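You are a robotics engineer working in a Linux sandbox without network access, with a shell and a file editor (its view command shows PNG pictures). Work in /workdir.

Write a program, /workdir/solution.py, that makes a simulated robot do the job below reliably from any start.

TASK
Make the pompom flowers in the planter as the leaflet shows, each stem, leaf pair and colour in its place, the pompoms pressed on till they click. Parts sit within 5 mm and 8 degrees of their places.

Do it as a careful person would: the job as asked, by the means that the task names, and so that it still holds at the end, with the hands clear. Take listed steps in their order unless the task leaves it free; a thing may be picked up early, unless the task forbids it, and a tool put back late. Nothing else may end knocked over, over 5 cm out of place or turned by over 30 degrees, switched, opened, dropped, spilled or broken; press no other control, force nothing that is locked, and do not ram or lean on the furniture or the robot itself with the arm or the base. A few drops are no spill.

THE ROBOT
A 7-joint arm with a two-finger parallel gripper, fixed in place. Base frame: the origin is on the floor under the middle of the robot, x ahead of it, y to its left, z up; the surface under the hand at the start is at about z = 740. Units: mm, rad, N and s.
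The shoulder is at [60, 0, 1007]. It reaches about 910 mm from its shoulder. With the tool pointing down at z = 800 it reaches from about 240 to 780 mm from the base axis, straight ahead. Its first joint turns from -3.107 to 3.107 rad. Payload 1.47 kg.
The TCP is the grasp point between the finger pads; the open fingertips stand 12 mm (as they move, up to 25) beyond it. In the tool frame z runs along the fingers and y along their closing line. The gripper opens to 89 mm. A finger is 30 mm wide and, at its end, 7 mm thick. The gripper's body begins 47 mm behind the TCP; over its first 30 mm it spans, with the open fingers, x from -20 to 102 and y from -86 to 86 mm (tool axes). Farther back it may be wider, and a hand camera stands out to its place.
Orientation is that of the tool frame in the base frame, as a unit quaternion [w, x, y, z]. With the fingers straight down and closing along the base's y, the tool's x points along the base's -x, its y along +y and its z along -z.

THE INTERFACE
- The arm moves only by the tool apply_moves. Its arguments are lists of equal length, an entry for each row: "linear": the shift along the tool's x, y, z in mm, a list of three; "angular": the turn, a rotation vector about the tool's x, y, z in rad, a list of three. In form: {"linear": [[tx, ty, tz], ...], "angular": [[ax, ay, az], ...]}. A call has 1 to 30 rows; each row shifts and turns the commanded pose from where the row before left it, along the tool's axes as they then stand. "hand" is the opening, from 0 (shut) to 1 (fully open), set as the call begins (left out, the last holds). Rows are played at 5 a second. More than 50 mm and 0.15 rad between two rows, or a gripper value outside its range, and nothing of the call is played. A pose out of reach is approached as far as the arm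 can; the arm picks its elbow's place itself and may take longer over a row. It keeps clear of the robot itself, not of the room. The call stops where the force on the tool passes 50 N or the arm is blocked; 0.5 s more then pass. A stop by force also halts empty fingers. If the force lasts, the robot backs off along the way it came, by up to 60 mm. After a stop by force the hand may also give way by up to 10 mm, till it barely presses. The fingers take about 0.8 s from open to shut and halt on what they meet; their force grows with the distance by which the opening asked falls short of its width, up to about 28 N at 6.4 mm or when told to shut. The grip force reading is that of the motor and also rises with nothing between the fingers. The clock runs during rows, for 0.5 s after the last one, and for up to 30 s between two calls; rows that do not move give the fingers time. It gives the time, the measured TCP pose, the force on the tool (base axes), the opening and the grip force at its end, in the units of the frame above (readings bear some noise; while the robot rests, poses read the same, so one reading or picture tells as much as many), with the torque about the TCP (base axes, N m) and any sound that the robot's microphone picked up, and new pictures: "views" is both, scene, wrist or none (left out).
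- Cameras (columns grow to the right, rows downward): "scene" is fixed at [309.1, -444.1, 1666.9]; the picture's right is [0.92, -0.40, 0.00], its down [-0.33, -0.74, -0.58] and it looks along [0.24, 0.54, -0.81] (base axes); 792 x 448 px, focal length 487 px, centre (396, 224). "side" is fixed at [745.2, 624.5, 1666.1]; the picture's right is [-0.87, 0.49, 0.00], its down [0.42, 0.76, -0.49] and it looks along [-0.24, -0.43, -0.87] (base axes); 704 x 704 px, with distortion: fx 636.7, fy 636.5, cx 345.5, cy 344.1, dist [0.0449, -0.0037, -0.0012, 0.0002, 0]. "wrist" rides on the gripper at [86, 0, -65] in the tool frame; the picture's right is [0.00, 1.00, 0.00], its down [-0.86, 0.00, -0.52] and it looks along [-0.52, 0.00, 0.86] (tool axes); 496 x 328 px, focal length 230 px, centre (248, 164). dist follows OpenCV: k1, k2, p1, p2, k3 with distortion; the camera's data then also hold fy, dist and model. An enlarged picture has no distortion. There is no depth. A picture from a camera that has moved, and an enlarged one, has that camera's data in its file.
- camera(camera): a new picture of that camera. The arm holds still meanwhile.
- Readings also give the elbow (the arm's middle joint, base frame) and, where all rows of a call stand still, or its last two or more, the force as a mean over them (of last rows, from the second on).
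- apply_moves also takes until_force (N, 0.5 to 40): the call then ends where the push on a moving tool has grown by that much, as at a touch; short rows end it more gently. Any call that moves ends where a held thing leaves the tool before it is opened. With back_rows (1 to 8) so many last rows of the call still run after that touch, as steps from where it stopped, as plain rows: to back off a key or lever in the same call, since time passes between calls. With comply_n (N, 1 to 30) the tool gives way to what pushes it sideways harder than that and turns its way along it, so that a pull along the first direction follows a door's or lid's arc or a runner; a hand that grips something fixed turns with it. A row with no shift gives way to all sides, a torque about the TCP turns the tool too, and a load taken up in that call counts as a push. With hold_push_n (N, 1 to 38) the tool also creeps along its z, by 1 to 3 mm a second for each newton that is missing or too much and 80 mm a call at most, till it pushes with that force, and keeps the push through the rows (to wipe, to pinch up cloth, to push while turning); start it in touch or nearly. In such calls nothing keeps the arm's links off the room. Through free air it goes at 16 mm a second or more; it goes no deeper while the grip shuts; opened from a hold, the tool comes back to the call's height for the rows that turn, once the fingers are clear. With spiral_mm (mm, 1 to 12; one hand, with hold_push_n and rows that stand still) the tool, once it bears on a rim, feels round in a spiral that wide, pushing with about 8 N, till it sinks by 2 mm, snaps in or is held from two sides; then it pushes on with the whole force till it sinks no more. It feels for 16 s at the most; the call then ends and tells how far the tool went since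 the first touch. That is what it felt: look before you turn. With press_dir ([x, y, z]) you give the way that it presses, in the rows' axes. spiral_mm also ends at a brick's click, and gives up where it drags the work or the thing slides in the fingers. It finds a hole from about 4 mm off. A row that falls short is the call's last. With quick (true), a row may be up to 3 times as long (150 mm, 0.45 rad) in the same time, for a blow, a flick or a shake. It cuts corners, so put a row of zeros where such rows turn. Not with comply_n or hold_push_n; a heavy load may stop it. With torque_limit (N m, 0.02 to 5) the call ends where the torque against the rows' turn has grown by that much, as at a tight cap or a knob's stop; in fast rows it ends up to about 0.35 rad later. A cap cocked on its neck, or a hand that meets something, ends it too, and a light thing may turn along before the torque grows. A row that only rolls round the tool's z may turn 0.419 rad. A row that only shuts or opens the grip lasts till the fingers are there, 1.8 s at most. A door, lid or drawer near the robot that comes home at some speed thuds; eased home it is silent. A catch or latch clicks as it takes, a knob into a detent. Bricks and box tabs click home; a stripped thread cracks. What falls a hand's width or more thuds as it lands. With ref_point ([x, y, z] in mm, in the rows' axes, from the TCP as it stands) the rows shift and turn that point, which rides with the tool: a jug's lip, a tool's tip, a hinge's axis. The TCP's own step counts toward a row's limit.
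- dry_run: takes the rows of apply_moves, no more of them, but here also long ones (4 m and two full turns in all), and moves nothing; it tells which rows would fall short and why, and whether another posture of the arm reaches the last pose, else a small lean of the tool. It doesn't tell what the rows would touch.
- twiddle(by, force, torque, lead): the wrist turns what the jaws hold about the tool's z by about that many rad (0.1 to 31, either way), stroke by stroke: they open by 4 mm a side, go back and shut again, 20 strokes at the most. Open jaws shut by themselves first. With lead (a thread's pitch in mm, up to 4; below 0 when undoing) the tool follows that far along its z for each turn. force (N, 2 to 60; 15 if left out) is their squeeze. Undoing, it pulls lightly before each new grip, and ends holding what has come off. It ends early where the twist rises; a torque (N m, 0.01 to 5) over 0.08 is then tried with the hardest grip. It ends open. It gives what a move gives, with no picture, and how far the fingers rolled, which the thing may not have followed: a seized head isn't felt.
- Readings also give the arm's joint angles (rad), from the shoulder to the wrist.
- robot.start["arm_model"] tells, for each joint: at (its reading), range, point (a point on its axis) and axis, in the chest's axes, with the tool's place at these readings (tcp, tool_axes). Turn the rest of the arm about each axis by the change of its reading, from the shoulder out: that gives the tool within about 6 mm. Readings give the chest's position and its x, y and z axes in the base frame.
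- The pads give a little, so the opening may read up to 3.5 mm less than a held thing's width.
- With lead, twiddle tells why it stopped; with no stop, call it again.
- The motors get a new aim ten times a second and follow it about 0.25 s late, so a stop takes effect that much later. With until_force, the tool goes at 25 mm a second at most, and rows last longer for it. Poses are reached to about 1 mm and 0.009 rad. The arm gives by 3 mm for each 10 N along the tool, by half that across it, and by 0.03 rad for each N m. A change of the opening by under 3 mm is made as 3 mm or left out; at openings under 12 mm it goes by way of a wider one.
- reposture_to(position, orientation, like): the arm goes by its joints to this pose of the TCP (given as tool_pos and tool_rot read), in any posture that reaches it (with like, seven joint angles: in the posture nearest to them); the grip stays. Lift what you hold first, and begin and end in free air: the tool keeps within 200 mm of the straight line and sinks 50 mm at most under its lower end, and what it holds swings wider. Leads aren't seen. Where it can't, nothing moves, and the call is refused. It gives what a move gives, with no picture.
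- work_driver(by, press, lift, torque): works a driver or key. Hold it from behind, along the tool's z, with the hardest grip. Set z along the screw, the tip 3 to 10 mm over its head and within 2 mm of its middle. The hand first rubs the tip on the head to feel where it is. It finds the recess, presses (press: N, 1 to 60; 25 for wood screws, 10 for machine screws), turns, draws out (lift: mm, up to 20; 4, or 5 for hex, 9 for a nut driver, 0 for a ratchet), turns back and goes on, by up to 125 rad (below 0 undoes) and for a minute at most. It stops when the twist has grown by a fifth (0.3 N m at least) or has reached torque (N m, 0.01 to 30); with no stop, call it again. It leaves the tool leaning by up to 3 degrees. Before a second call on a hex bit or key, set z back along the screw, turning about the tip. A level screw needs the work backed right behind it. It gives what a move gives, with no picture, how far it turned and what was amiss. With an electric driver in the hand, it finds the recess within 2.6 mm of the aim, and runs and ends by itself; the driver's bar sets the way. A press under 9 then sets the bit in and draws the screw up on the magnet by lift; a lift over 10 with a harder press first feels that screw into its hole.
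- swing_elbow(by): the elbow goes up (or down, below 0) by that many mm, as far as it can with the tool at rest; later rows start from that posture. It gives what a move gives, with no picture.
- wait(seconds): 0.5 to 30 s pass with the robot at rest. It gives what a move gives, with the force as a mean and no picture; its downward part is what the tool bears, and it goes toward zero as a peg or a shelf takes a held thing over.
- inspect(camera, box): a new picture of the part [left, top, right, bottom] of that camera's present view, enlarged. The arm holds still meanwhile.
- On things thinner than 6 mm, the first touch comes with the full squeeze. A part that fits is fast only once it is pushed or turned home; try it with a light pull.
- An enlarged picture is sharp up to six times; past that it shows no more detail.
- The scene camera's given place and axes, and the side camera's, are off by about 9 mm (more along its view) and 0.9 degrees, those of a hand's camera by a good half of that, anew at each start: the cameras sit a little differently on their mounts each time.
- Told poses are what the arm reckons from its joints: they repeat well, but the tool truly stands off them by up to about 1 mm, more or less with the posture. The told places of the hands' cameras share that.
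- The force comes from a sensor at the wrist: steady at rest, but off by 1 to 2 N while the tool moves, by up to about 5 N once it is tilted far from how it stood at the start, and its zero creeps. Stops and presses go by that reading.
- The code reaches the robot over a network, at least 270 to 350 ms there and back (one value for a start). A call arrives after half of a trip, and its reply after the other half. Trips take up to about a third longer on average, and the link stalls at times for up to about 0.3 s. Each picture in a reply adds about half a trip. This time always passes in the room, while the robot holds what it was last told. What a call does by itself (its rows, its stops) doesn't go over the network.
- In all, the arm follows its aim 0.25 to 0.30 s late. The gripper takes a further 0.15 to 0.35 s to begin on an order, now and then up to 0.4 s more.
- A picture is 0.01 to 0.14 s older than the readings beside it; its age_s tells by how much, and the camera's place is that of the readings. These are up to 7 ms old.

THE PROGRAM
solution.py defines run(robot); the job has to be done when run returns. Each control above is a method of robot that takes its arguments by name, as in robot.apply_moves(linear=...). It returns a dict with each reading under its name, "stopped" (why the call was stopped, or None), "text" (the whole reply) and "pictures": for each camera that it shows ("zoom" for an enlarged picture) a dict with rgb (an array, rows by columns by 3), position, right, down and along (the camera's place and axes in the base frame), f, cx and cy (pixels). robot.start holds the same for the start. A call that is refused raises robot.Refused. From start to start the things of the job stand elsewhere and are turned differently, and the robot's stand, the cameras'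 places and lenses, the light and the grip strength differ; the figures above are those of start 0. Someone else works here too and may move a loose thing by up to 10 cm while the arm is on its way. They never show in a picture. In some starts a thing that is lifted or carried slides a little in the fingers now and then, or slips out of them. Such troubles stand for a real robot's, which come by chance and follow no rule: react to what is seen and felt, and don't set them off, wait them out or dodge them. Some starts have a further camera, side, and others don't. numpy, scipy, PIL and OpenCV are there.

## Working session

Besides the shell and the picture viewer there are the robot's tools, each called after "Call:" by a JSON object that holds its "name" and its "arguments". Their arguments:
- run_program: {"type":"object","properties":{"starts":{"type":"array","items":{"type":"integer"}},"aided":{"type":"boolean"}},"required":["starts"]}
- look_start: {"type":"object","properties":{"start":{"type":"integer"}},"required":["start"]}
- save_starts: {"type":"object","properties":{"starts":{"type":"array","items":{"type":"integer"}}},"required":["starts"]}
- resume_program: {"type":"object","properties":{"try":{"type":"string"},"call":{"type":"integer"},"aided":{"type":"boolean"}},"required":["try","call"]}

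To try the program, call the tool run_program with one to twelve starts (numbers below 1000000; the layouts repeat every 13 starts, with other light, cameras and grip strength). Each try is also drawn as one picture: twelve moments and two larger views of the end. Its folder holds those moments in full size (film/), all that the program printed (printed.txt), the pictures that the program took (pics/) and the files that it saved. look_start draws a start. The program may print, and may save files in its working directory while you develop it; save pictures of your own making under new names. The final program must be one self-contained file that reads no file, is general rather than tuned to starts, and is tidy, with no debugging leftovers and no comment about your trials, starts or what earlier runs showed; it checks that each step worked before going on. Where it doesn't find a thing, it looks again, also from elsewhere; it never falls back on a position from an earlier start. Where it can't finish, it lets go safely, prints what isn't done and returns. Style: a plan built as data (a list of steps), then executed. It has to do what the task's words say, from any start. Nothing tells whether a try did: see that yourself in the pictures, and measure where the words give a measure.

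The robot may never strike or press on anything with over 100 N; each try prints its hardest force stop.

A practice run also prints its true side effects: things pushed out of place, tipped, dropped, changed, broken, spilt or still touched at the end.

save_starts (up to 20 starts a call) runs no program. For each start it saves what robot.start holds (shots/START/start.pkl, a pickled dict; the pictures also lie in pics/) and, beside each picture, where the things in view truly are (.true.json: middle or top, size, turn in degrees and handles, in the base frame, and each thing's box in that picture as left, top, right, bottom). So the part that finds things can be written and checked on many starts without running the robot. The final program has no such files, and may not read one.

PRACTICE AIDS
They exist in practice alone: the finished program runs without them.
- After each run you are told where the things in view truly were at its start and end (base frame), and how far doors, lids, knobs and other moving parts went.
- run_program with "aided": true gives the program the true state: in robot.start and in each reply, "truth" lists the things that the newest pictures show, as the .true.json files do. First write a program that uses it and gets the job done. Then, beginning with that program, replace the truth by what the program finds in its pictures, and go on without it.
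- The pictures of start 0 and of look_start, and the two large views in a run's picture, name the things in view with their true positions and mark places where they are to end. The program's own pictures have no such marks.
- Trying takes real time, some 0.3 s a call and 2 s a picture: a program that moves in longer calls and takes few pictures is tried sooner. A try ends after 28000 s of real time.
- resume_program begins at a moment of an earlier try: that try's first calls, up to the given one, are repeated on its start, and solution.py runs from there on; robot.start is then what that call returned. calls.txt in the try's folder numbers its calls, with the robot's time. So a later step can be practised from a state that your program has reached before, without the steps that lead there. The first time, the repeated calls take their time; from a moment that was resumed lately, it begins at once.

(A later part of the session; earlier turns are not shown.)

```bash
cd /workdir && cat src/p4* src/p5*
```

```text
# ---------------------------------------------------------------- fitting shapes to pictures

def outline(view, T, pieces, spacing):
    """Points (the shape's frame) about spacing mm apart on the silhouette of a shape made of
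    convex pieces, and the silhouette's outward normals in the picture."""
    hulls = []
    for piece in pieces:
        pixels = view.project(apply(T, piece))
        order = cv2.convexHull(pixels.astype(np.float32), returnPoints=False)[:, 0]
        edges = np.roll(pixels[order], -1, 0) - pixels[order]
        lengths = norm(edges) + 1e-9
        hulls.append((piece[order], pixels[order], lengths, edges[:, ::-1] * [1, -1] / lengths[:, None]))
    step = spacing * np.clip(view.scale(apply(T, pieces[0].mean(0))), 0.1, 30)
    points, normals = [], []
    for i, (corners, _, lengths, outward) in enumerate(hulls):
        ends = np.cumsum(lengths)
        marks = np.arange(step / 2, ends[-1], step)
        k = np.searchsorted(ends, marks)
        share = 1 - (ends[k] - marks) / lengths[k]
        spots = corners[k] + share[:, None] * (corners[(k + 1) % len(corners)] - corners[k])
        pixels = view.project(apply(T, spots))
        free = np.ones(len(spots), bool)
        for j, (_, rim, _, rim_normals) in enumerate(hulls):
            if j != i:
                free &= (pixels @ rim_normals.T - np.sum(rim * rim_normals, 1)).max(1) > 0.1 * step
        points.append(spots[free])
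        normals.append(outward[k][free])
    return np.vstack(points), np.vstack(normals)


def edge_offsets(view, mask, pixels, normals, reach):
    """How far along each normal the nearest way out of the mask lies (NaN: none within reach)."""
    steps = np.arange(-int(reach) - 1, int(reach) + 2.0)
    inside = sample(mask, pixels[:, None] + steps[:, None] * normals[:, None]) > 0.5
    middles = steps[:-1] + 0.5
    away = np.where(inside[:, :-1] & ~inside[:, 1:], np.abs(middles), np.inf)
    rough = middles[away.argmin(1)]
    fine = np.arange(-2.5, 3.0, 0.5)
    colours = sample(view.smooth, pixels[:, None] + (rough[:, None] + fine)[..., None] * normals[:, None])
    change = np.maximum(0, np.einsum("nkc,nc->nk", np.diff(colours, axis=1), colours[:, -1] - colours[:, 0]))
    weights = change ** 2 + 1e-9
    offsets = rough + weights @ (fine[:-1] + 0.25) / weights.sum(1)
    return np.where(np.isfinite(away.min(1)), offsets, np.nan)


@dataclass
class Fit:
    pose: np.ndarray
    share: float    # of the outline in view that lies on an edge in the pictures
    length: float   # of the outline in view


def fit_shape(sights, pieces, T, reach=6.0, trust=(20, 20, 20, 1, 1, 1), spacing=1.5, band=0.5, rounds=12,
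              frame=None, blockers=(), usable=None):
    """Moves a shape from the pose T till its outline lies on the masks' edges.

    sights: (view, mask) pairs. An edge is first sought within reach, in the end within band.
    trust: how far T may be off along and about the axes of frame (the base's, at the shape's middle).
    Outline that blockers hide is left out, as is what usable (a test of points) turns down."""
    if frame is None:
        frame = pose(p=apply(T, np.vstack(pieces)).mean(0))
    first, moved, stiffness = inv(frame) @ T, np.eye(4), np.diag(np.asarray(trust, float) ** -2)
    for round_no in range(rounds + 1):
        T, width = frame @ moved @ first, max(band, reach * 0.65 ** round_no)
        rows, misses, total = [np.zeros((0, 6))], [np.zeros(0)], 0
        for view, mask in sights:
            points, normals = outline(view, T, pieces, spacing)
            points = apply(T, points)
            shown = view.shows(points, 2) & ~view.hidden(points, blockers) & (usable is None or usable(points))
            points, normals = points[shown], normals[shown]
            if not len(points):
                continue
            pixels, scale = view.project(points), view.scale(points)
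            offsets = edge_offsets(view, mask, pixels, normals, 2 * width * scale.mean() + 1) / scale
            flat = np.sum(normals * (pixels - view.centre), 1, keepdims=True) / view.f
            outward = np.hstack([normals, -flat]) @ view.pose[:3, :3].T @ frame[:3, :3]
            levers = apply(inv(frame), points) - moved[:3, 3]
            found = np.isfinite(offsets)
            rows.append(np.hstack([outward, np.cross(levers, outward)])[found])
            misses.append(offsets[found])
            total += len(points)
        J, miss = np.vstack(rows), np.concatenate(misses)
        if round_no == rounds:
            return Fit(T, np.sum(np.abs(miss) < 1.5 * band) / max(total, 20), total * spacing)
        weights = spacing / 3 / width ** 2 / (1 + (2 * miss / width) ** 2)
        pull = stiffness @ np.r_[moved[:3, 3], rotvec(moved[:3, :3])]
        step = np.linalg.solve(J.T @ (J * weights[:, None]) + stiffness, J.T @ (weights * miss) - pull)
        moved = nudged(moved, step)


# ---------------------------------------------------------------- finding the large things

CELL = 5.0
CELLS = np.stack(np.meshgrid(np.arange(150, 1150, CELL), np.arange(-950, 950, CELL), [0], indexing="ij"), -1)[:, :, 0]
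ON_THE_TABLE = np.array([1, 1, 1e-3, 1e-5, 1e-5, 0.01]) * 15     # trust: a shift and a turn about z


def top_down(sights, z):
    """For each sight, its mask as seen on the cells at a height, and the weight to give it."""
    cells = CELLS + z * UP
    values = np.array([sample(mask, view.project(cells)) for view, mask in sights])
    return values, np.array([view.shows(cells) * view.scale(cells) ** 2 for view, _ in sights])


def mean_map(sights, z):
    values, weights = top_down(sights, z)
    return ((values * weights).sum(0) + 0.005) / (weights.sum(0) + 0.01)


def best_rectangle(chart, half, yaws, z, back=np.inf):
    """Where on the chart a rectangle stands out most from the strip round it, and by how much.
    The strip is left out beyond back along the rectangle's x."""
    span = np.ceil((np.hypot(*half) + 20) / CELL) * CELL
    offsets = np.stack(np.meshgrid(*[np.arange(-span, span + 1, CELL)] * 2, [0], indexing="ij"), -1)[:, :, 0]
    within_reach = (CELLS[..., 0] > 300) & (norm(CELLS) < 1050)
    best = (-np.inf, None)
    for yaw in yaws:
        R = turn(yaw * UP)
        gap = Solid(pose(R), (*half, 1e3)).distance(offsets)
        inside, strip = gap < -3, (gap > 4) & (gap < 20) & (offsets @ R[:, 0] < back)
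        pattern = inside / inside.sum() - strip / strip.sum()
        scores = cv2.filter2D(chart.astype(np.float32), -1, pattern.astype(np.float32)) * within_reach
        cell = np.unravel_index(scores.argmax(), scores.shape)
        best = max(best, (scores[cell], pose(R, CELLS[cell] + z * UP)), key=lambda b: b[0])
    return best


def fit_large(kind, sights, T, reach=14.0):
    return fit_shape(sights, kind.pieces, T, reach, ON_THE_TABLE, spacing=6, band=2)


def find_planter(views, palette):
    sights = [(view, palette.white(view)) for view in views]
    top = TABLE + PLANTER_HEIGHT
    score, T = best_rectangle(mean_map(sights, top), (155, 41), np.arange(0, 180, 3) * DEG, top)
    return fit_large(PLANTER, sights, T).pose if score > 0.4 else None


def peg_contrast(board, view, wood):
    """How much lighter than round about the picture is where the board has its pegs."""
    ring = heading(np.arange(12) * 30 * DEG)
    contrasts = [0.0]
    for x, y in PEGS[board.kind.name]:
        spots = apply(board.pose, np.vstack([3.5 * ring + 13 * UP, 16 * ring + 6 * UP]) + [x, y, 0])
        pixels = view.project(spots)
        wooden = sample(wood, pixels) > 0.5
        if view.shows(spots).all() and wooden[:12].mean() > 0.7 and wooden[12:].mean() > 0.4:
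            light = np.log(sample(view.smooth, pixels).mean(-1) + 4)
            contrasts.append(np.clip(np.median(light[:12]) - np.median(light[12:][wooden[12:]]), -0.05, 0.3))
    return np.mean(contrasts)


def spot_boards(views, palette):
    """The poses of the wooden boards, each up to a half turn."""
    sights = [(view, (1 + palette.wood(view) - palette.table(view)) / 2) for view in views]
    chart, poses = mean_map(sights, TABLE + 6), []
    for _ in BOARDS:
        score, T = best_rectangle(chart, (105, 145), np.arange(0, 180, 3) * DEG, TABLE)
        if score > 0.45:
            poses.append(T)
            chart[Thing(BOARDS[0], T).distance(CELLS + TABLE * UP) < 5] = 0.2
    return poses


def make_out_board(views, palette, T):
    """Which board lies at about T, and which way round: its pegs tell, in the first view."""
    sights = [(view, palette.wood(view)) for view in views]
    T = fit_large(BOARDS[0], sights, T).pose
    choices = [Thing(kind, T @ pose(turn(yaw * UP))) for kind in BOARDS for yaw in (0, np.pi)]
    return max(choices, key=lambda board: peg_contrast(board, *sights[0]))


def chart_table(views, palette):
    """The cells that some picture shows as bare table."""
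    values, weights = top_down([(view, palette.table(view)) for view in views], TABLE)
    bare = ndimage.binary_opening(((values > 0.9) & (weights > 0)).any(0), iterations=2)
    labels, _ = ndimage.label(bare)
    return bare & (np.bincount(labels.ravel())[labels] > 400)


def find_leaflet(views, palette, bare):
    chart = np.where(bare, 0, mean_map([(view, palette.white(view)) for view in views], TABLE))
    score, T = best_rectangle(chart, (60, 210), np.arange(-60, 61, 2) * DEG, TABLE, back=30)
    return [Thing(LEAFLET, T @ pose(p=[-60, 0, 0]))] if score > 0.45 else []


def find_walls(bare):
    """Walls are taken to stand along the table's far edge and its two ends."""
    middle, size, angle = cv2.minAreaRect(CELLS[bare][:, :2].astype(np.float32))
    walls = []
    for k in range(4):
        R = turn((angle + 90 * k) * DEG * UP)
        if R[0, 0] > -0.7:
            walls.append(Solid(pose(R, np.r_[middle, TABLE] + (size[k % 2] / 2 + 200) * R[:, 0]), (200, 2000, 2000)))
    return walls


# ---------------------------------------------------------------- the planter's holes

def find_hole(view, palette, place, reach):
    """The pixel of the middle of the dark hole nearest to a place on the planter, or None."""
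    scale, pixel = view.scale(place), view.project(place)
    span = (reach + 2 * HOLE_RADIUS) * scale
    fine = max(1.0, 5 / scale)
    offsets = np.stack(np.meshgrid(*[np.arange(-span, span, 1 / fine)] * 2), -1)
    light = sample(view.rgb.mean(-1).astype(np.float32), pixel + offsets)
    dark = (light < 0.62 * np.percentile(light, 70)) & (sample(palette.green(view), pixel + offsets) < 0.5)
    labels, count = ndimage.label(ndimage.binary_fill_holes(ndimage.binary_opening(dark, iterations=2)))
    area = np.pi * (HOLE_RADIUS * scale * fine) ** 2 * -view.ray(pixel)[2]
    found = []
    for label in range(1, count + 1):
        blob = labels == label
        if 0.55 * area < blob.sum() < 1.5 * area and blob[1:-1, 1:-1].sum() == blob.sum():
            middle = offsets[blob].mean(0)
            if norm(offsets[blob] - middle).max() < 1.35 * HOLE_RADIUS * scale:
                found.append(pixel + middle)
    found = [spot for spot in found if view.shows(view.at_height(spot, place[2]), 0.9 * HOLE_RADIUS * scale)]
    return min(found, key=lambda spot: norm(spot - pixel), default=None)


def hole_rim(planter, hole):
    """Where a hole (-2 to 2) turns dark, just under its chamfer."""
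    return apply(planter, [HOLE_PITCH * hole, 0, -0.8])


def calibrate(views, palette, planter):
    """The camera's true pose in its told one and the planter's pose, from the holes in the views."""
    seen = [(view, hole, find_hole(view, palette, hole_rim(planter, hole), 20))
            for view in views for hole in range(-2, 3)]
    seen = [sighting for sighting in seen if sighting[2] is not None]
    if len(seen) < 14:
        raise Trouble("too few of the planter's holes are seen")

    def poses(x):
        return pose(turn(x[3:6]), x[:3]), nudged(planter, np.r_[x[6:9], 0, 0, x[9]])

    def misses(x):
        correction, place = poses(x)
        rows = [x[:9] / [40, 40, 80, 0.06, 0.06, 0.06, 100, 100, 2.5]]
        for view, hole, pixel in seen:
            rim, true = hole_rim(place, hole), replace(view, pose=view.told @ correction)
            rows.append((true.project(rim) - pixel) / true.scale(rim))
        return np.concatenate(rows)

    sizes = [1, 1, 1, 0.005, 0.005, 0.005, 1, 1, 1, 0.01]
    result = least_squares(misses, np.zeros(10), x_scale=sizes, loss="soft_l1", f_scale=0.3)
    if np.median(np.abs(result.fun)) > 0.5:
        raise Trouble("the planter's holes don't agree between the pictures")
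    return poses(result.x)


# ---------------------------------------------------------------- finding pompoms


def fit_part(part, views, palette, reach, trust, **options):
    """Fits a part's outline to the views, beginning at its pose. A pompom's outline is fuzzy and
    shows no turn."""
    if part.kind in POMPOMS:
        sights = [(view, palette.vivid(view)) for view in views]
        return fit_shape(sights, part.kind.pieces, part.pose, reach, (*trust[:3], 1e-5, 1e-5, 1e-5), 2.5, 1.2, **options)
    return fit_shape([(view, palette.green(view)) for view in views], part.kind.pieces, part.pose, reach, trust, **options)


def disc(view, centre, radius):
    return view.blot(np.array([[*centre, radius]])) > 0


def spot_pompoms(view, palette, height):
    """Kind and rough middle of each pompom in one picture, were it at about that height."""
    vivid = palette.vivid(view)
    if view.blind is not None:
        vivid = vivid * (view.blind < 0.5)
    whole = ndimage.binary_fill_holes(ndimage.binary_closing(np.pad(vivid, 3), iterations=2))[3:-3, 3:-3]
    depth = ndimage.distance_transform_edt(np.pad(whole, 1))[1:-1, 1:-1]
    spots = []
    while depth.max() > 3:
        pixel = np.array(np.unravel_index(depth.argmax(), depth.shape)[::-1])
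        radius, middle = depth.max(), view.at_height(pixel, height)
        cv2.circle(depth, tuple(int(v) for v in pixel), int(1.5 * radius), 0, -1)
        if 0.6 < radius / view.scale(middle) / FLUFF_RADIUS < 1.6:
            face = disc(view, middle, 0.8 * radius / view.scale(middle)) & (vivid > 0)
            if face.any():
                spots.append((palette.pompom_of(view.rgb[face].mean(0)), middle, radius))
    return spots


def find_pompoms(views, palette, height, blockers):
    """The pompoms that at least two of the views show, as if they stood upright."""
    spots = [(view, *spot) for view in views for spot in spot_pompoms(view, palette, height)]
    found = []
    for kind in POMPOMS:
        rays = [(view.place, unit(middle - view.place)) for view, seen, middle, _ in spots if seen is kind]
        fits = []
        for (a, along_a), (b, along_b) in combinations(rays, 2):
            (s, t), *_ = np.linalg.lstsq(np.array([along_a, -along_b]).T, b - a, rcond=None)
            ends = np.array([a + s * along_a, b + t * along_b])
            if norm(ends[0] - ends[1]) < 14 and TABLE + 8 < ends[0, 2] < SKY:
                guess = Thing(kind, pose(p=ends.mean(0) - kind.middle))
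                fits.append(fit_part(guess, views, palette, 8, (20, 20, 20, 1, 1, 1), blockers=blockers))
        best = max(fits, key=lambda fit: fit.share, default=None)
        if best and best.share > 0.55:
            found.append(Thing(kind, best.pose))
    return found


def find_socket(view, palette, centre):
    """The way a pompom's socket points, if the picture shows its wooden bead; else None."""
    scale = view.scale(centre)
    red, blue = np.moveaxis(palette.tint(cv2.GaussianBlur(view.smooth, (0, 0), 0.35 * scale)), -1, 0)
    bead = disc(view, centre, POMPOM_RADIUS - 1.7) & (red > 0.05) & (red < 0.65) & (blue > -0.55) & (blue < 0.08)
    labels, _ = ndimage.label(ndimage.binary_closing(bead, iterations=int(scale) + 1))
    blob = ndimage.binary_fill_holes(labels == 1 + np.bincount(labels.ravel(), minlength=2)[1:].argmax())
    if blob.sum() < 15 * scale ** 2:
        return None
    ray = view.ray(np.argwhere(blob).mean(0)[::-1])
    nearest = view.place + ray * ((centre - view.place) @ ray) - centre
    return unit(nearest - ray * np.sqrt(max(0, 19.5 ** 2 - nearest @ nearest)))


# ---------------------------------------------------------------- finding stems and leaves

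VOXEL = 3.0


def carve(sights, middle, radius):
    """The points round middle that are green in every sight."""
    span = np.arange(-radius, radius, VOXEL)
    points = grid(middle[0] + span, middle[1] + span, np.arange(TABLE + 1.5, SKY - 30, VOXEL), 0)[:, :3]
    for view, mask in sights:
        points = points[sample(mask, view.project(points)) > 0.3]
        points = points[view.shows(points)]
    return points


def longest_run(cloud, random):
    """The ends of the straight stretch that holds most of the cloud, and which points it holds."""
    best = np.zeros(len(cloud), bool)
    for a, b in cloud[random.integers(len(cloud), size=(150, 2))]:
        if 15 < norm(b - a) < 160:
            along = (cloud - a) @ unit(b - a)
            near = norm(cloud - a - np.outer(along, unit(b - a))) < 9
            order = np.sort(along[near])
            breaks = order[:-1][np.diff(order) > 9] + 1
            held = near & (np.searchsorted(breaks, along) == np.searchsorted(breaks, 0))
            best = held if held.sum() > best.sum() else best
    if best.sum() < 3:
        return cloud[:2], np.ones(len(cloud), bool)
    middle = cloud[best].mean(0)
    axis = np.linalg.svd(cloud[best] - middle, full_matrices=False)[2][0]
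    along = (cloud[best] - middle) @ (axis := axis * np.sign(axis[2] + 1e-9))
    return middle + np.outer([along.min(), along.max()], axis), best


def guesses(ends, floor):
    """Kinds and poses of the green parts that might stretch between two ends, the lower one first.
    An upright stem there would stand on floor."""
    axis, length = unit(ends[1] - ends[0]), norm(ends[1] - ends[0])
    if axis[2] > 0.9:
        foot = ends[1] - axis * (ends[1, 2] - floor) / axis[2]
        return [(kind, pose(swing(UP, axis), foot)) for kind in STEMS if abs(norm(ends[1] - foot) - kind.length) < 17]
    found = [(kind, pose(swing(UP, way), ends.mean(0) - kind.length / 2 * way))
             for kind in STEMS if -14 < kind.length - length < 22 for way in (axis, -axis)]
    if 28 < length < 110:
        across = unit(np.cross(UP, axis))
        slides = [0] if 52 < length < 76 else [length / 2 - 32, 32 - length / 2]
        for slide, roll in product(slides, np.arange(0, 360, 45) * DEG):
            R = np.array([axis, across, np.cross(axis, across)]).T @ turn(roll * X)
            found.append((LEAF, pose(R, ends.mean(0) + slide * axis - R @ LEAF.middle)))
    return found


def settled(part, floor):
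    """A part that stands about upright on the floor does so exactly; only a stem may lean in its hole."""
    foot, axis = part.pose[:3, 3], part.pose[:3, 2]
    if part.kind is LEAF and part.tilt < 7 * DEG and abs(foot[2] - floor) < 3:
        return Thing(LEAF, pose(swing(axis, UP) @ part.pose[:3, :3], [*part.centre[:2], floor]))
    if part.kind in STEMS and part.tilt < 10 * DEG and abs(foot[2] - floor) < 8:
        return Thing(part.kind, shifted(part.pose, (floor - foot[2]) * axis))
    return part


def find_greens(views, palette, middle, radius, known, blockers, floor):
    """The stems and leaf pairs round middle, other than the known ones."""
    sights = [(view, palette.green(view)) for view in views]
    cloud, random, found = carve(sights, middle, radius), np.random.default_rng(0), []
    for thing in known:
        cloud = cloud[thing.distance(cloud) > 7]
    while len(cloud) > 25:
        ends, held = longest_run(cloud, random)
        if held.sum() < 25:
            break
        rough = [(kind, fit_shape(sights, kind.pieces, T, spacing=3, band=0.8, rounds=6))
                 for kind, T in guesses(ends, floor(ends[0]))]
        rough.sort(key=lambda guess: -guess[1].share)
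        fits = [(kind, fit_shape(sights, kind.pieces, fit.pose, 2.5, blockers=blockers)) for kind, fit in rough[:2]]
        kind, fit = max(fits, key=lambda guess: guess[1].share, default=(None, None))
        if fit and fit.share > 0.55:
            thing = settled(Thing(kind, fit.pose), floor(fit.pose[:3, 3]))
            near = thing.distance(cloud) < 7
            if (near & held).sum() > 15:
                found.append(thing)
                held = near
        cloud = cloud[~held]
    return found
```

```bash
cd /workdir && sed -n 85,215p src/p2_arm.py
```

```text
        probe = self.kinematics.forward(np.linspace(a, b, 13))[0]
        steps = inv(probe[:-1]) @ probe[1:]
        rows = 12 * max(norm(steps[:, :3, 3]).max() / 40, norm(rotvec(steps[:, :3, :3])).max() / 0.125)
        postures = np.linspace(a, b, int(rows) + 3)[1:-1]
        return self.kinematics.forward(postures)[0], postures

    def way_to(self, target):
        """Poses that lead to the target with room to spare: over everything, unless it is near."""
        goal, good = self.kinematics.inverse(target)
        if not good[0]:
            raise Trouble("a pose is out of reach")
        here, goal = self.kinematics.inverse(self.pose, self.joints)[0][0], goal[0]
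        ends = np.array([self.pose, target])
        room = self.gaps(ends, np.array([here, goal]))
        high = SKY + (ends[:, 2, 3] - self.lowest(ends)).max()
        near = norm((target - self.pose)[:2, 3]) < 60 and np.abs(goal - here)[6] < 0.8
        best = (-np.inf, None)
        for height in [ends[:, 2, 3].max()] * int(near) + [high, high + 50, high + 100, high - 50]:
            up, down = self.climb(self.pose, here, height), self.climb(target, goal, height)
            legs = zip(up, self.crossing(up[1][-1], down[1][-1]), down)
            path, postures = (np.concatenate([first[1:], middle, last[::-1]]) for first, middle, last in legs)
            way = np.cumsum(norm(np.diff(path[:, :3, 3], axis=0, prepend=self.pose[None, :3, 3])))
            wanted = np.minimum(40, np.minimum(room[0] + 0.1 * way, room[1] + 0.1 * (way[-1] - way)) - 4)
            gaps = self.gaps(path, postures)
            spare = (gaps - wanted).min() - 100 * (gaps.min() < min(room.min() - 4, 6))
            best = max(best, (spare, path), key=lambda b: b[0])
            if spare >= 0:
                break
        if best[0] < -60:
            raise Trouble("no clear way")
        return np.concatenate([best[1], [target] * 2])

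    def raise_elbow(self):
        """Left to itself the elbow drifts aside, towards the things in the room."""
        upright = self.kinematics.inverse(self.pose)[0][0]
        elbows = self.kinematics.forward([self.joints, upright])[1][:, 3]
        if norm(elbows[0] - elbows[1]) > 70 and elbows[0, 2] < elbows[1, 2] - 8:
            self.note(self.robot.swing_elbow(by=float(elbows[1, 2] - elbows[0, 2])))

    def travel(self, target):
        """Takes the tool to a pose in free air. Coming down among things, it feels its way."""
        path = self.way_to(target)
        rising = np.cumprod(np.diff(path[:, 2, 3], prepend=self.pose[2, 3]) > 15) > 0
        free = np.flatnonzero(np.r_[True, rising | (self.lowest(path) > SKY - 25)])[-1]
        for part, options in ((path[:free], {}), (path[free:], {"until_force": 12})):
            if len(part):
                self.raise_elbow()
                if stopped := self.play(part, **options)["stopped"]:
                    raise Trouble("stopped on the way: " + stopped)
        if norm(self.pose[:3, 3] - target[:3, 3]) > 12:
            raise Trouble("fell short of a pose")

    def ease(self, point, target):
        """Brings a point of the tool frame down to 2 mm over the target. The arm ignores corrections
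        under a millimetre, so these ride on short steps down."""
        for height, gain in ((8, 1.0), (5, 0.6), (2, 0.5)):
            miss = target + height * UP - apply(self.pose, point)
            if stopped := self.shift(miss * [gain, gain, 1], 5, until_force=6)["stopped"]:
                return stopped
        return None

    def square_up(self, target):
        """Changes to the elbow-up posture at a pose high over the table."""
        x, y, z, w = Rotation.from_matrix(target[:3, :3]).as_quat()
        like = self.kinematics.inverse(target)[0][0]
        self.note(self.robot.reposture_to(position=target[:3, 3].tolist(), orientation=[w, x, y, z],
                                          like=like.tolist()))


# ---------------------------------------------------------------- pictures

def sample(image, pixels):
    """The image's values at the pixels, interpolated."""
    flat = np.asarray(pixels, np.float32).reshape(-1, 2)
    rows = np.resize(flat, (len(flat) // 1024 + 1, min(max(len(flat), 1), 1024), 2))
    values = cv2.remap(image, rows, None, cv2.INTER_LINEAR, borderMode=cv2.BORDER_REPLICATE)
    return values.reshape(-1, *image.shape[2:])[:len(flat)].reshape(np.shape(pixels)[:-1] + image.shape[2:])


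def carried(T, balls):
    return np.hstack([apply(T, balls[:, :3]), balls[:, 3:]])


@dataclass
class View:
    """A picture with its camera. The camera's frame is right, down, along."""
    rgb: np.ndarray
    told: np.ndarray
    f: float
    centre: np.ndarray
    pose: np.ndarray
    blind: np.ndarray = None    # where the hand and its load hide the table

    @classmethod
    def of(cls, picture, correction=np.eye(4)):
        axes = np.array([picture["right"], picture["down"], picture["along"]]).T
        told = pose(Rotation.from_matrix(axes).as_matrix(), picture["position"])
        centre = np.array([picture["cx"], picture["cy"]]) - 0.5
        return cls(np.asarray(picture["rgb"]), told, picture["f"], centre, told @ correction)

    @cached_property
    def smooth(self):
        return cv2.GaussianBlur(self.rgb.astype(np.float32), (0, 0), 0.8)

    @property
    def place(self):
        return self.pose[:3, 3]

    @property
    def size(self):
        return np.array(self.rgb.shape[1::-1])

    def project(self, points):
        local = (np.asarray(points, float) - self.place) @ self.pose[:3, :3]
        return self.centre + self.f * local[..., :2] / np.maximum(local[..., 2:], 1.0)

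    def scale(self, point):
        """Pixels per mm at a point."""
        return self.f / ((np.asarray(point) - self.place) @ self.pose[:3, 2])

    def ray(self, pixels):
        flat = (np.asarray(pixels, float) - self.centre) / self.f
        return unit(np.concatenate([flat, np.ones_like(flat[..., :1])], -1) @ self.pose[:3, :3].T)

    def at_height(self, pixels, z):
        rays = self.ray(pixels)
        return self.place + rays * (z - self.place[2]) / np.minimum(rays[..., 2:], -1e-3)

    def shows(self, points, border=0.0):
        pixels = self.project(points)
        inside = np.all((pixels >= border) & (pixels <= self.size - 1 - border), axis=-1)
```

```bash
cd /workdir && cat src/p6*
```

```text
# ---------------------------------------------------------------- keeping track of the table

TABLE_TOP = block((1500, 1500, 100), [600, 0, TABLE - 100])
UP_TO_THE_SKY = block((1500, 1500, 100), [600, 0, SKY - 115])


class Scene:
    """What stands where, as last seen."""

    def __init__(self):
        self.planter = None     # its pose
        self.boards, self.leaflet, self.walls = [], [], []
        self.bare = None        # the cells that are bare table
        self.loose = []
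        self.planted = {}       # step: the pose of its part in the planter's frame
        self.upright = {}       # kind of pompom: whether it was last put down upright
        self.stale = True       # things may be anywhere

    def planted_part(self, step):
        return Thing(step.kind, self.planter @ self.planted[step])

    def planted_parts(self):
        return [self.planted_part(step) for step in self.planted]

    def parts(self, but=None):
        """All the parts that aren't in the hand, but for one."""
        return [part for part in self.loose + self.planted_parts()
                if but is None or part.kind is not but.kind or norm(part.centre - but.centre) > 12]

    def flower(self, hole):
        """The steps whose parts are planted at a hole, from the stem up."""
        return [step for step in PLAN if step.hole == hole and step in self.planted]

    def floor(self, point):
        """The height on which an upright part stands at a point: table, board or a hole's bottom."""
        spot = np.r_[point[:2], TABLE + 3]
        if Thing(PLANTER, self.planter).distance(spot) < 0:
            return TABLE + PLANTER_HEIGHT - HOLE_DEPTH
        return TABLE + 6 * any(board.solids[0].distance(spot) < 4 for board in self.boards)

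    def large(self):
        """The solids that may hide a part."""
        things = self.leaflet + ([] if self.planter is None else [Thing(PLANTER, self.planter)])
        rails = [board.solids[1] for board in self.boards if board.kind is BOARDS[0]]
        return rails + [solid for thing in things for solid in thing.solids]

    def supports(self):
        return [TABLE_TOP] + [board.solids[0] for board in self.boards]

    def standing(self, without=None):
        """Every solid that stands on the supports, but for one part's."""
        pegs = [solid for board in self.boards for solid in board.solids[-2 * len(PEGS[board.kind.name]):]]
        return self.walls + self.large() + pegs + [solid for part in self.parts(without) for solid in part.solids]

    def solids(self):
        return self.supports() + self.standing() + [UP_TO_THE_SKY] * self.stale

    def free_spots(self, near):
        """A few places of bare table with room round them, the best first."""
        inland = CELL * ndimage.distance_transform_edt(ndimage.binary_fill_holes(np.pad(self.bare, 1)))[1:-1, 1:-1]
        bare = ndimage.binary_erosion(self.bare, iterations=6) & (inland > 55)
        spots = (CELLS + TABLE * UP)[bare][::3]
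        solids = self.standing() + self.supports()[1:]
        room = np.min([solid.distance(spots + 10 * UP) for solid in solids] + [inland[bare][::3]], axis=0)
        cost = (np.maximum(0, 150 - room) / 50) ** 2 + ((norm(spots - [60, 0, TABLE]) - 480) / 90) ** 2
        cost += norm(spots - near) / 400 + 100 * (room < 50)
        chosen = []
        while len(chosen) < 5 and cost.min() < 100:
            chosen.append(spots[cost.argmin()])
            cost[norm(spots - chosen[-1]) < 70] = np.inf
        return chosen


class Finder:
    """Looks over the table and keeps the scene up to date."""

    # Where the camera goes along y for a survey, and which side of the hand it is on.
    STATIONS = ((110, -1), (-390, -1), (-170, 1), (330, 1), (560, 1), (-600, -1))

    def __init__(self, eye, scene):
        self.eye, self.arm, self.scene = eye, eye.arm, scene
        self.palette = None
        self.surveys = 0

    def from_the_sky(self, point, radius, directions):
        """A close-up taken with the whole hand higher than anything on the table."""
        overhang = max(25, self.arm.load[:, 2].max(initial=0))
        height = max(SKY + 75 + overhang - point[2], 3 * radius, 160)
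        places = point + directions * height / directions[:, 2:]
        blockers = [solid for solid in self.scene.large() if solid.distance(point) > 0.9 * min(radius, 30)]
        return self.eye.look(point, radius, places, blockers=blockers, solids=self.scene.solids() + [UP_TO_THE_SKY])

    def all_round(self, point, radius):
        """Up to three close-ups from well-spread directions."""
        directions, views, used = from_above(np.arange(0, 360, 30) * DEG, np.array([50, 63, 78]) * DEG), [], []
        while len(views) < 3:
            choice = directions
            if len(views) == 2:
                aside = np.abs(directions @ unit(np.cross(*used))) > 0.35
                choice = directions[aside] if aside.any() else directions
            view = self.from_the_sky(point, radius, choice) or self.from_the_sky(point, radius, directions)
            if view is None:
                break
            views.append(view)
            used.append(unit(view.place - point))
            directions = directions[angle_between(directions, used[-1]) > 32 * DEG]
        return views

    def sweep(self):
        """Wide pictures of the whole table; each sweep takes them from other places."""
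        scene, views = self.scene, []
        x = (520, 430, 580)[self.surveys % 3]
        self.surveys += 1
        for y, side in self.STATIONS:
            target = pose(hand_down(side * np.pi / 2), [x, y - 86 * side, SKY + 110])
            postures, good = self.arm.kinematics.inverse(target)
            if good[0] and self.arm.gaps(target, postures)[0] > 50:
                self.arm.travel(target)
                views.append(self.eye.picture())
            if len(views) == 4 and not scene.walls:
                self.palette = Palette(views)
                self.chart(views)
        return views

    def chart(self, views):
        scene = self.scene
        scene.bare = chart_table(views, self.palette)
        scene.walls = find_walls(scene.bare)
        scene.leaflet = find_leaflet(views, self.palette, scene.bare) or scene.leaflet

    def calibrate(self, planter):
        """Finds how the camera truly sits on the hand, and gives the planter's exact pose."""
        views = []
        for way, elevation in ((0, 88), (90, 55), (135, 48), (180, 55), (270, 55), (0, 55)):
            ways = azimuth(planter[:3, 0]) + (way + np.array([-20, 0, 20])) * DEG
            places = planter[:3, 3] + from_above(ways, elevation * DEG) * 260 / np.sin(elevation * DEG)
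            target = self.eye.viewpoint(planter[:3, 3], 90, places, self.scene.large())
            if target is not None:
                self.arm.travel(target)
                views.append(self.eye.close_up([hole_rim(planter, -2), hole_rim(planter, 2)], 30))
        self.eye.correction, planter = calibrate(views, self.palette, planter)
        return planter

    def survey(self):
        """Finds everything anew."""
        scene = self.scene
        scene.stale = True
        views = self.sweep()
        planter = find_planter(views, self.palette)
        if planter is None:
            raise Trouble("the planter isn't seen")
        if scene.planter is None:
            planter = self.calibrate(planter)
            views = [replace(view, pose=view.told @ self.eye.correction) for view in views]
        self.note_planter(planter)
        self.chart(views)
        scene.boards = []
        for T in spot_boards(views, self.palette):
            top = self.from_the_sky(T[:3, 3], 120, from_above(np.arange(0, 360, 45) * DEG, [75 * DEG, 88 * DEG]))
            scene.boards.append(make_out_board([top] * (top is not None) + views, self.palette, T))
        self.check_row()
        pending = [step for step in PLAN if step not in scene.planted]
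        if pending and self.surveys > 1:
            self.inspect_closely(pending[0])    # a part that got away may have fallen into its place
        self.take_stock(views)
        scene.stale = False

    def note_planter(self, planter):
        """The row counts from the robot's left, and keeps its sense if the planter is moved."""
        sense = -Y if self.scene.planter is None else self.scene.planter[:3, 0]
        self.scene.planter = planter @ pose(turn(np.pi * UP * (planter[:3, 0] @ sense < 0)))

    def planter_in_place(self, view):
        planter = self.scene.planter
        fit = fit_large(PLANTER, [(view, self.palette.white(view))], planter, 8)
        return fit.share > 0.55 and norm(apply(fit.pose, PLANTER.points) - apply(planter, PLANTER.points)).max() < 6

    def find_planter_again(self):
        """Looks for the planter round where it stood. The hand may be holding a part."""
        views, near = [], self.scene.planter[:3, 3]
        for way in (90, 270):
            directions = from_above((way + np.array([-60, -30, 0, 30, 60])) * DEG, [65 * DEG, 80 * DEG])
            if self.from_the_sky(near, 100, directions):
                views.append(self.eye.picture())
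        planter = find_planter(views, self.palette) if views else None
        if planter is None:
            raise Trouble("the planter isn't seen")
        self.note_planter(planter)

    def refit(self, part, views, reach, trust, **options):
        """Fits a part to the views. Its outline doesn't show behind other things, or before its like."""
        others = self.scene.parts(but=part)
        alike = [other for other in others if (other.kind in POMPOMS) == (part.kind in POMPOMS)]
        blockers = self.scene.large() + [solid for other in others for solid in other.solids]
        views = [view.without(alike, 2) for view in views]
        return fit_part(part, views, self.palette, reach, trust, blockers=blockers, **options)

    def inspect(self, step, views):
        """Notes how the step's part sits at its place, if the views show it there."""
        scene, kind = self.scene, step.kind
        place = scene.planter @ step.place
        trust = (1.5, 1.5, 1.5, 0.03, 0.03, 1e-5) if kind in STEMS else (2.5, 2.5, 2, 0.04, 0.04, 0.2)
        fits = []
        for yaw in (0, 20, -20, 40, -40, 60, -60, 80, -80) if kind is LEAF else (0,):
            guess = Thing(kind, place @ pose(turn(yaw * DEG * UP)))
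            fit = self.refit(guess, views, 5, trust, frame=pose(p=place[:3, 3]))
            if fit.share > 0.55 and norm(Thing(kind, fit.pose).centre - guess.centre) < 8:
                fits.append(fit)
                if fit.share > 0.75:
                    break
        if fits:
            scene.planted[step] = inv(scene.planter) @ max(fits, key=lambda fit: fit.share).pose
        return bool(fits)

    def inspect_closely(self, step):
        centre = apply(self.scene.planter @ step.place, step.kind.middle)
        return self.inspect(step, self.all_round(centre, step.kind.radius + 15))

    def check_row(self):
        """Looks how all that was planted sits, and forgets what isn't there. What carries a part is there."""
        scene = self.scene
        if not scene.planted:
            return
        views = self.all_round(scene.planter[:3, 3] + 60 * UP, 150)
        if views and not self.planter_in_place(views[-1]):
            self.find_planter_again()
        for step in [step for step in reversed(PLAN) if step in scene.planted]:
            carries = step is not scene.flower(step.hole)[-1]
            if not (carries and step.kind in STEMS or self.inspect(step, views) or self.inspect_closely(step) or carries):
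                del scene.planted[step]

    def on_the_table(self, view, point):
        scene = self.scene
        return (point[0] > 170 and not view.hidden(point[None], scene.walls)[0]
                and not any(view.hidden(point[None] + 4 * UP, thing.solids)[0] for thing in scene.leaflet))

    def take_stock(self, views):
        """Notes the loose parts that the wide views show, and looks closely at every green one."""
        scene = self.scene
        scene.loose = []
        for kind in set(POMPOMS) - {step.kind for step in scene.planted}:
            spots = [(radius * -view.ray(view.project(middle))[2], middle) for view in views
                     for seen, middle, radius in spot_pompoms(view, self.palette, TABLE + 24)
                     if seen is kind and self.on_the_table(view, middle)]
            if spots:
                scene.loose.append(Thing(kind, pose(p=max(spots, key=lambda spot: spot[0])[1] - kind.middle), 15))
        tried = []
        while len(tried) < 14:
            spots = [spot for view in views for spot in self.green_spots(view)
                     if all(norm(spot - other) > 30 for other in tried)]
            if not spots:
                break
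            tried.append(min(spots, key=lambda spot: norm(spot - self.arm.pose[:3, 3])))
            self.examine(np.mean([spot for spot in spots if norm(spot - tried[-1]) < 75], 0) + 55 * UP, 125)

    def green_spots(self, view):
        """Places on the table of green patches that no known part accounts for."""
        labels, count = ndimage.label(self.palette.green(view) > view.without(self.scene.parts(), 7).blind)
        spots = []
        for label in range(1, count + 1):
            points = view.at_height(np.argwhere(labels == label)[:, ::-1], TABLE + 15)
            foot = points[norm(points - view.place).argmin()]
            if len(points) > 90 * view.scale(foot) ** 2 > 15 and self.on_the_table(view, foot):
                spots.append(foot)
        return spots

    def examine(self, point, radius):
        """Looks closely at what lies round a point and notes it. Gives the parts and the views."""
        scene, views = self.scene, self.all_round(point, radius)
        if len(views) < 2:
            return [], views

        def covered(part):
            corners = Solid(part.pose @ pose(p=part.kind.middle), np.ptp(part.kind.points, axis=0) / 2, 3).corners
            return np.abs(corners - point)[:, :2].max() < radius + 20 and all(v.shows(corners).all() for v in views)

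        blockers = scene.large()
        found = find_greens(views, self.palette, point, radius + 20, scene.planted_parts(), blockers, scene.floor)
        found += find_pompoms(views, self.palette, point[2], blockers)
        planted = {step.kind for step in scene.planted if step.kind in POMPOMS}
        found = [part for part in found if covered(part) and part.kind not in planted]

        def superseded(old):
            return covered(old) or any(norm(old.centre - new.centre) < 15 or old.kind is new.kind in POMPOMS
                                       for new in found)

        scene.loose = [old for old in scene.loose if not superseded(old)] + found
        return found, views

    def locate(self, kind):
        """A loose part of that kind, freshly and closely seen. If it isn't where it was noted,
        other things may have been moved too."""
        scene = self.scene
        for _ in range(4):
            surveyed = scene.stale
            if surveyed:
                self.survey()
            known = [part for part in scene.loose if part.kind is kind]
            if known:
                guess = min(known, key=self.handiness)
                found, views = self.examine(guess.centre, kind.radius + (30 if kind in STEMS else 40))
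                found = [part for part in found if part.kind is kind]
                part = min(found, key=lambda part: norm(part.centre - guess.centre), default=None)
                if part and (surveyed or norm(part.centre - guess.centre) < guess.doubt):
                    if kind in POMPOMS:
                        self.orient(part, views)
                    return part
            scene.stale = True
        raise Trouble(f"no {kind.name} is found")

    def handiness(self, part):
        """Lower for a part that stands upright, near the robot and near the hand."""
        return 150 * min(part.tilt, 1) + norm(part.centre) / 3 + norm(part.centre - self.arm.pose[:3, 3])

    def orient(self, pompom, views):
        """Turns the pompom's pose to where its socket is. One that may have rolled is also looked at
        from low down; a socket that isn't seen is on a side that can't be seen, else underneath."""
        scene, centre = self.scene, pompom.centre
        sockets = [socket for view in views if (socket := find_socket(view, self.palette, centre)) is not None]
        if not sockets and scene.upright.get(pompom.kind, scene.floor(centre) > TABLE):
            return
        ways, blockers = np.arange(0, 360, 15) * DEG, scene.standing(without=pompom)
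        unseen = np.full(len(ways), np.pi)
        for apart, elevation in product((70 * DEG, 40 * DEG), (17 * DEG, 25 * DEG)):
            while not sockets and unseen.max() > apart:
                directions = from_above(ways[unseen > apart], elevation)
                view = self.eye.look(centre, 27, np.vstack([centre + d * directions for d in (190, 280)]), blockers=blockers)
                if view is None:
                    break
                unseen = np.minimum(unseen, np.abs(wrap(ways - azimuth(view.place - centre))))
                sockets += [socket] if (socket := find_socket(view, self.palette, centre)) is not None else []
        if not sockets and unseen.max() > 50 * DEG:
            sockets = [from_above(ways[unseen.argmax()], -31 * DEG)[0]]
        if sockets:
            R = swing(-UP, np.sum(sockets, axis=0))
            pompom.pose = pose(R, centre - R @ pompom.kind.middle)
```

```bash
cd /workdir && cat src/p7* src/p8*
```

```text
# ---------------------------------------------------------------- choosing grips

@dataclass
class Grip:
    hold: np.ndarray    # the part's pose in the tool frame
    width: float
    cost: float
    firm: bool = True   # good enough to mount the part with
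    opening: float = 0.0    # with which the fingers come and go


def pinches(contact, closing, width, angles, depths, offsets, cost, firm=True):
    """Grips that close along an axis through a point of a part. The fingers come from the part's z
    (or y, if that is the axis), turned about the axis by an angle; the point lies depth behind
    their tips and offset beside their middle."""
    straight = -UP if abs(closing[2]) < 0.5 else Y
    grips = []
    for angle, depth, offset in product(angles, depths, offsets):
        z = turn(angle * DEG * closing) @ straight
        R = np.array([np.cross(closing, z), closing, z]).T
        tool = pose(R, contact - R @ [offset, 0, fingertip(width) - depth])
        grips.append(Grip(inv(tool), width, cost(depth, offset), firm))
    return grips


@cache
def grips_of(kind):
    all_round, grips = range(-180, 180, 15), []
    if kind in STEMS:
        for closing, down in product(heading(np.arange(0, 360, 20) * DEG), (24, 37, 50)):
            if kind.length - down > kind.shoulder + 19:
                grips += pinches((kind.length - down) * UP, closing, 8.0, (-60, -45, -30, -20, -10, 0, 10, 20, 30, 45, 60),
                                 (17, 9, 2), (0,), lambda depth, _: (17 - depth) / 10 + (50 - down) / 50)
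                grips += pinches((kind.length - down) * UP, closing, 8.0, (-60, -45, 45, 60),
                                 (6, 3), (-11, 11), lambda depth, _: (20 - depth) / 10)
    elif kind is LEAF:
        for side in (1, -1):
            grips += pinches(7 * UP, side * Y, 16.8, all_round, (5, 3, 1), (-7, 0, 7),
                             lambda depth, offset: (5 - depth) / 4 + 0.5 * (offset == 0))
            grips += pinches(20.5 * UP, side * X, 67.3, all_round, (14, 9, 5), (-7, 0, 7),
                             lambda depth, offset: 1 + (14 - depth) / 12 + abs(offset) / 14, firm=False)
            grips += pinches(7 * UP, side * UP, 14.0, (-15, 0, 15, 165, 180, 195), (6, 3), (0,),
                             lambda depth, _: 1 + (6 - depth) / 4, firm=False)
    else:
        for closing in heading(np.arange(0, 360, 15) * DEG):
            grips += pinches(kind.middle, closing, 40.5, all_round, (17, 13, 9, 6), (0,),
                             lambda depth, _: (17 - depth) / 12)
    return grips


def awkwardness(tools):
    """A cost for leaning the hand; infinite where it leans too far."""
    lean = np.arctan2(tools[..., 2, 0], -tools[..., 2, 2])
    roll = np.abs(tools[..., 2, 1])
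    fine = (lean > -47 * DEG) & (lean < 66 * DEG) & (roll < 0.35)
    return np.where(fine, (lean / np.where(lean > 0, 0.8, 0.6)) ** 2 + (roll / 0.15) ** 2, np.inf)


def restlessness(kind, R):
    """A cost for laying a part on the table with these axes: low if it will stand upright, higher
    if it will lie so that it can be stood up next."""
    tilt = np.arccos(np.clip(R[..., 2, 2], -1, 1))
    if kind in STEMS:
        return 4 * np.abs(tilt - np.pi / 2)
    if kind is LEAF:
        on_its_side = (np.abs(R[..., 2, 0]) < 0.25) & (tilt < 105 * DEG)
        return np.where(tilt < 25 * DEG, (tilt / 0.25) ** 2, np.where(on_its_side, 9, 12 + 2 * tilt))
    return np.where(tilt < 20 * DEG, (tilt / 0.25) ** 2, 7 + 3 * np.maximum(tilt, 1.4))


class Planner:
    """Finds grips that let the hand both take a part and bring it to where it is wanted."""

    def __init__(self, arm, scene):
        self.arm, self.scene = arm, scene

    def crowding(self, tools, width, opening, rise, without=None):
        """A cost for coming straight down by rise to each of the tool poses and working the fingers
        there; infinite where the arm doesn't reach or something is in the way."""
        arm, costs = self.arm, np.full(len(tools), np.inf)
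        standing = self.scene.standing(without)
        balls = np.vstack([finger_balls(width), finger_balls((width + opening) / 2), hand_balls(opening)])
        index = np.flatnonzero(clearance(tools, balls, self.scene.supports(), 3) > 1.2)
        gaps = np.full(len(index), 8.0)
        for height in np.linspace(0, rise, 4):
            if len(index):
                gaps = np.minimum(gaps, clearance(shifted(tools[index], height * UP), balls, standing, 8))
                index, gaps = index[gaps > 1.2], gaps[gaps > 1.2]
        if len(index):
            postures, good = arm.kinematics.inverse(tools[index])
            good &= arm.kinematics.inverse(shifted(tools[index], rise * UP), postures)[1]
            good &= arm.forearm_gaps(postures, standing + [TABLE_TOP]) > 10
            costs[index[good]] = (3 * (1 - gaps / 8) ** 2 + 0.05 * postures[:, 6] ** 2)[good]
        return costs

    def picks(self, part, rise):
        """The grips with which the hand can take the part where it lies, with what that costs."""
        grips, found = grips_of(part.kind), []
        for width in {grip.width for grip in grips}:
            group = [grip for grip in grips if grip.width == width]
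            holds = inv(np.array([grip.hold for grip in group]))
            costs = awkwardness(part.pose @ holds) + [grip.cost for grip in group]
            index = np.flatnonzero(np.isfinite(costs))
            if len(index):
                index = index[clearance(holds[index], body_balls(width), part.kind.solids, 3) > 1]
            if not len(index):
                continue
            spares = np.array([17.0, 9.0])
            options = [self.crowding(part.pose @ holds[index], width, width + spare, rise, part) for spare in spares]
            options[1] += 1
            for i, spare, cost in zip(index, spares[np.argmin(options, axis=0)], np.min(options, axis=0)):
                if np.isfinite(cost):
                    found.append(replace(group[i], cost=costs[i] + cost, opening=width + spare))
        return found

    def best_place(self, grip, tools, costs, rise):
        """Of the tool poses for letting go, the cheapest that the hand can take, and its cost."""
        costs = costs + awkwardness(tools)
        order, best = np.argsort(costs)[:np.isfinite(costs).sum()], (np.inf, None)
        for batch in np.array_split(order, len(order) // 60 + 1):
            if not len(batch) or costs[batch[0]] + 0.3 >= best[0]:
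                break
            totals = costs[batch] + self.crowding(tools[batch], grip.width, grip.width + 14, rise)
            best = min(best, (totals.min(), tools[batch[totals.argmin()]]), key=lambda b: b[0])
        return best

    def choose(self, picks, places, rise):
        """The pick that, with the best of the places it allows, costs least. None if there is none."""
        bounds = []
        for grip in picks:
            tools, costs = places(grip)
            bounds.append(grip.cost + (costs + awkwardness(tools)).min())
        best = (np.inf, None)
        for tries, i in enumerate(np.argsort(bounds)):
            if bounds[i] + 0.5 >= best[0] or tries > (25 if best[1] else 120):
                break
            cost = picks[i].cost + self.best_place(picks[i], *places(picks[i]), rise)[0]
            best = min(best, (cost, picks[i]), key=lambda b: b[0])
        return best[1]

    def table_places(self, kind, near):
        """A function that gives, for a grip, tool poses that lay the part on free table, and their costs."""
        spots = np.array(self.scene.free_spots(near)).reshape(-1, 3)
        if not len(spots):
            raise Trouble("no free place on the table")
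        leant = hand_down(0, np.outer(np.arange(-45, 61, 7.5) * -DEG, Y))
        spins = pose(turn(np.outer(np.arange(0, 360, 30) * DEG, UP)), spots[:, None]).reshape(-1, 4, 4)
        spot_costs = np.repeat(0.25 * np.arange(len(spots)), 12)

        def places(grip):
            axes = leant @ grip.hold[:3, :3]
            origins = -axes @ kind.middle * [1, 1, 0] - (axes[:, 2] @ kind.points.T).min(1)[:, None] * UP
            tools = pose(axes, origins) @ inv(grip.hold)
            balls = hand_balls(grip.width)
            lift = np.maximum(0, 1.5 - (apply(tools, balls[:, :3])[..., 2] - balls[:, 3]).min(1))
            costs = restlessness(kind, axes) + np.where(lift < 12, lift / 2, np.inf)
            tools = shifted(tools, lift[:, None] * UP)
            return (spins[:, None] @ tools).reshape(-1, 4, 4), (spot_costs[:, None] + costs).ravel()

        return places


# ---------------------------------------------------------------- taking parts and laying them down

RISE = 50.0     # the hand comes to a part, and leaves it, straight up and down by this much


class Hand:
    """Takes parts, watches how they sit in the fingers, and lays them down."""

    def __init__(self, finder, planner):
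        self.finder, self.planner = finder, planner
        self.arm, self.eye, self.scene = finder.arm, finder.eye, finder.scene
        self.kind = self.grip = None
        self.felt = None    # the hold as it follows from touches, without the last picture's say

    @property
    def load(self):
        return Thing(self.kind, self.arm.pose @ self.grip.hold)

    @property
    def empty(self):
        return self.kind is None or not -7 < self.arm.opening - self.grip.width < 4

    def note_hold(self, T):
        """Notes that the load is now at the pose T."""
        self.grip = replace(self.grip, hold=inv(self.arm.pose) @ T)
        self.arm.load = carried(self.grip.hold, self.kind.balls)

    def sighted(self, part, view):
        """The part as a picture shows it just before it is gripped."""
        fit = self.finder.refit(part, [view], 4, (2, 2, 0.3, 0.005, 0.005, 0.03))
        if fit.length < 40:
            return part
        seen = Thing(part.kind, fit.pose)
        if fit.share < 0.45 or norm(seen.centre - part.centre) > 5:
            raise Trouble(f"the {part.kind.name} isn't where it was")
        return seen

    def from_overhead(self, part, axes):
        """A pompom is placed best by a steep picture, taken with the hand turned as for the grip."""
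        direction = from_above(azimuth(axes[:, 0]), 76 * DEG)
        for distance in (160, 220, 280) if part.kind in POMPOMS else ():
            if view := self.eye.look(part.centre, 25, part.centre + distance * direction, axes=axes[None]):
                return self.sighted(part, view)
        return None

    def close_on(self, part, grip):
        """Brings the open fingers round a part and shuts them on it."""
        arm, axes = self.arm, (part.pose @ inv(grip.hold))[:3, :3]
        arm.jaws(grip.opening)
        overhead = self.from_overhead(part, axes)
        part = overhead or part
        arm.travel(shifted(part.pose @ inv(grip.hold), RISE * UP))
        seen = self.sighted(part, self.eye.close_up(part.points, 12))
        part = overhead if overhead and norm(seen.centre - overhead.centre) < 2.5 else seen
        goal = (part.pose @ inv(grip.hold))[:3, 3]
        arm.ease(np.zeros(3), goal - 2 * UP)
        if norm(arm.pose[:3, 3] - goal) > 3:
            raise Trouble(f"something is in the way of the {part.kind.name}")
        if not -7 < arm.jaws(0) - grip.width < 4:
            raise Trouble(f"the fingers missed the {part.kind.name}")
        return part

    def take(self, part, grip):
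        part = self.close_on(part, grip)
        self.kind, self.grip = part.kind, grip
        self.note_hold(part.pose)
        self.felt = self.grip.hold
        self.scene.loose = [other for other in self.scene.loose if norm(other.centre - part.centre) > 8]
        if stopped := self.arm.shift(RISE * UP, 5, until_force=25)["stopped"]:
            raise Trouble(f"the {part.kind.name} doesn't come up: {stopped}")

    def gauge(self, view):
        """Corrects the hold by a picture of the load, which may have slid in the fingers."""
        arm = self.arm
        view = replace(view, blind=view.blot(carried(arm.pose, balls_in_view(arm.opening))))
        across = unit(np.cross(arm.pose[:3, 1], UP))
        frame = pose(np.array([across, np.cross(UP, across), UP]).T, apply(arm.pose, [0, 0, 10]))
        part = Thing(self.kind, arm.pose @ self.felt)
        sideways = 0.3 if self.kind in POMPOMS else 0.7
        fit = self.finder.refit(part, [view], 3, (sideways, 1.5, 1, 0.01, 0.03, 0.02), frame=frame)
        if fit.share < 0.6:
            loose = self.finder.refit(part, [view], 12, (4, 1.5, 6, 0.02, 0.25, 0.05), frame=frame)
            if loose.share > fit.share + 0.1:
                fit, self.felt = loose, inv(arm.pose) @ loose.pose
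        if self.empty or fit.share < 0.35:
            raise Trouble(f"the {self.kind.name} isn't seen in the fingers")
        self.note_hold(fit.pose)

    def let_go(self, rise):
        """Opens the fingers and draws straight up."""
        arm = self.arm
        arm.jaws(arm.opening + 14)
        self.kind, arm.load = None, NO_LOAD
        if stopped := arm.shift(rise * UP, 5, until_force=6)["stopped"]:
            raise Trouble("the hand doesn't come free: " + stopped)

    def lay_down(self):
        """Lays the load on free table, upright if the grip allows."""
        arm, kind = self.arm, self.kind
        places = self.planner.table_places(kind, self.scene.planter[:3, 3])
        _, tool = self.planner.best_place(self.grip, *places(self.grip), RISE)
        if tool is None:
            raise Trouble(f"no place is found for the {kind.name}")
        arm.travel(shifted(tool, 15 * UP))
        if self.empty:
            raise Trouble(f"the {kind.name} slipped out of the fingers")
        arm.shift(-20 * UP, 1.5, until_force=3)
        self.scene.loose.append(replace(self.load, doubt=np.inf))
        self.scene.upright[kind] = self.load.tilt < 20 * DEG
        self.let_go(RISE)

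    def rearrange(self, part, picks):
        """Lays a part down so that it is handier. A ball can be taken any way round, if need be."""
        places = self.planner.table_places(part.kind, self.scene.planter[:3, 3])
        grip = self.planner.choose(picks, places, RISE)
        if grip is None and part.kind in POMPOMS and part.tilt > 0.01:
            ball = Thing(part.kind, pose(p=part.centre - part.kind.middle))
            self.rearrange(ball, self.planner.picks(ball, RISE))
            self.scene.upright[part.kind] = False
        elif grip is None:
            raise Trouble(f"the {part.kind.name} can't be taken where it lies")
        else:
            self.take(part, grip)
            self.lay_down()

    def free(self):
        """Lays down what the hand holds, or else opens it and draws it up out of the way."""
        arm = self.arm
        if self.empty:
            if self.kind:
                self.scene.upright[self.kind] = False
            self.kind, arm.load = None, NO_LOAD
            arm.jaws(arm.opening + 14)
        arm.shift(np.clip(SKY - arm.lowest(arm.pose), 0, 110) * UP, 5, until_force=10)
        if self.kind:
            self.lay_down()
```

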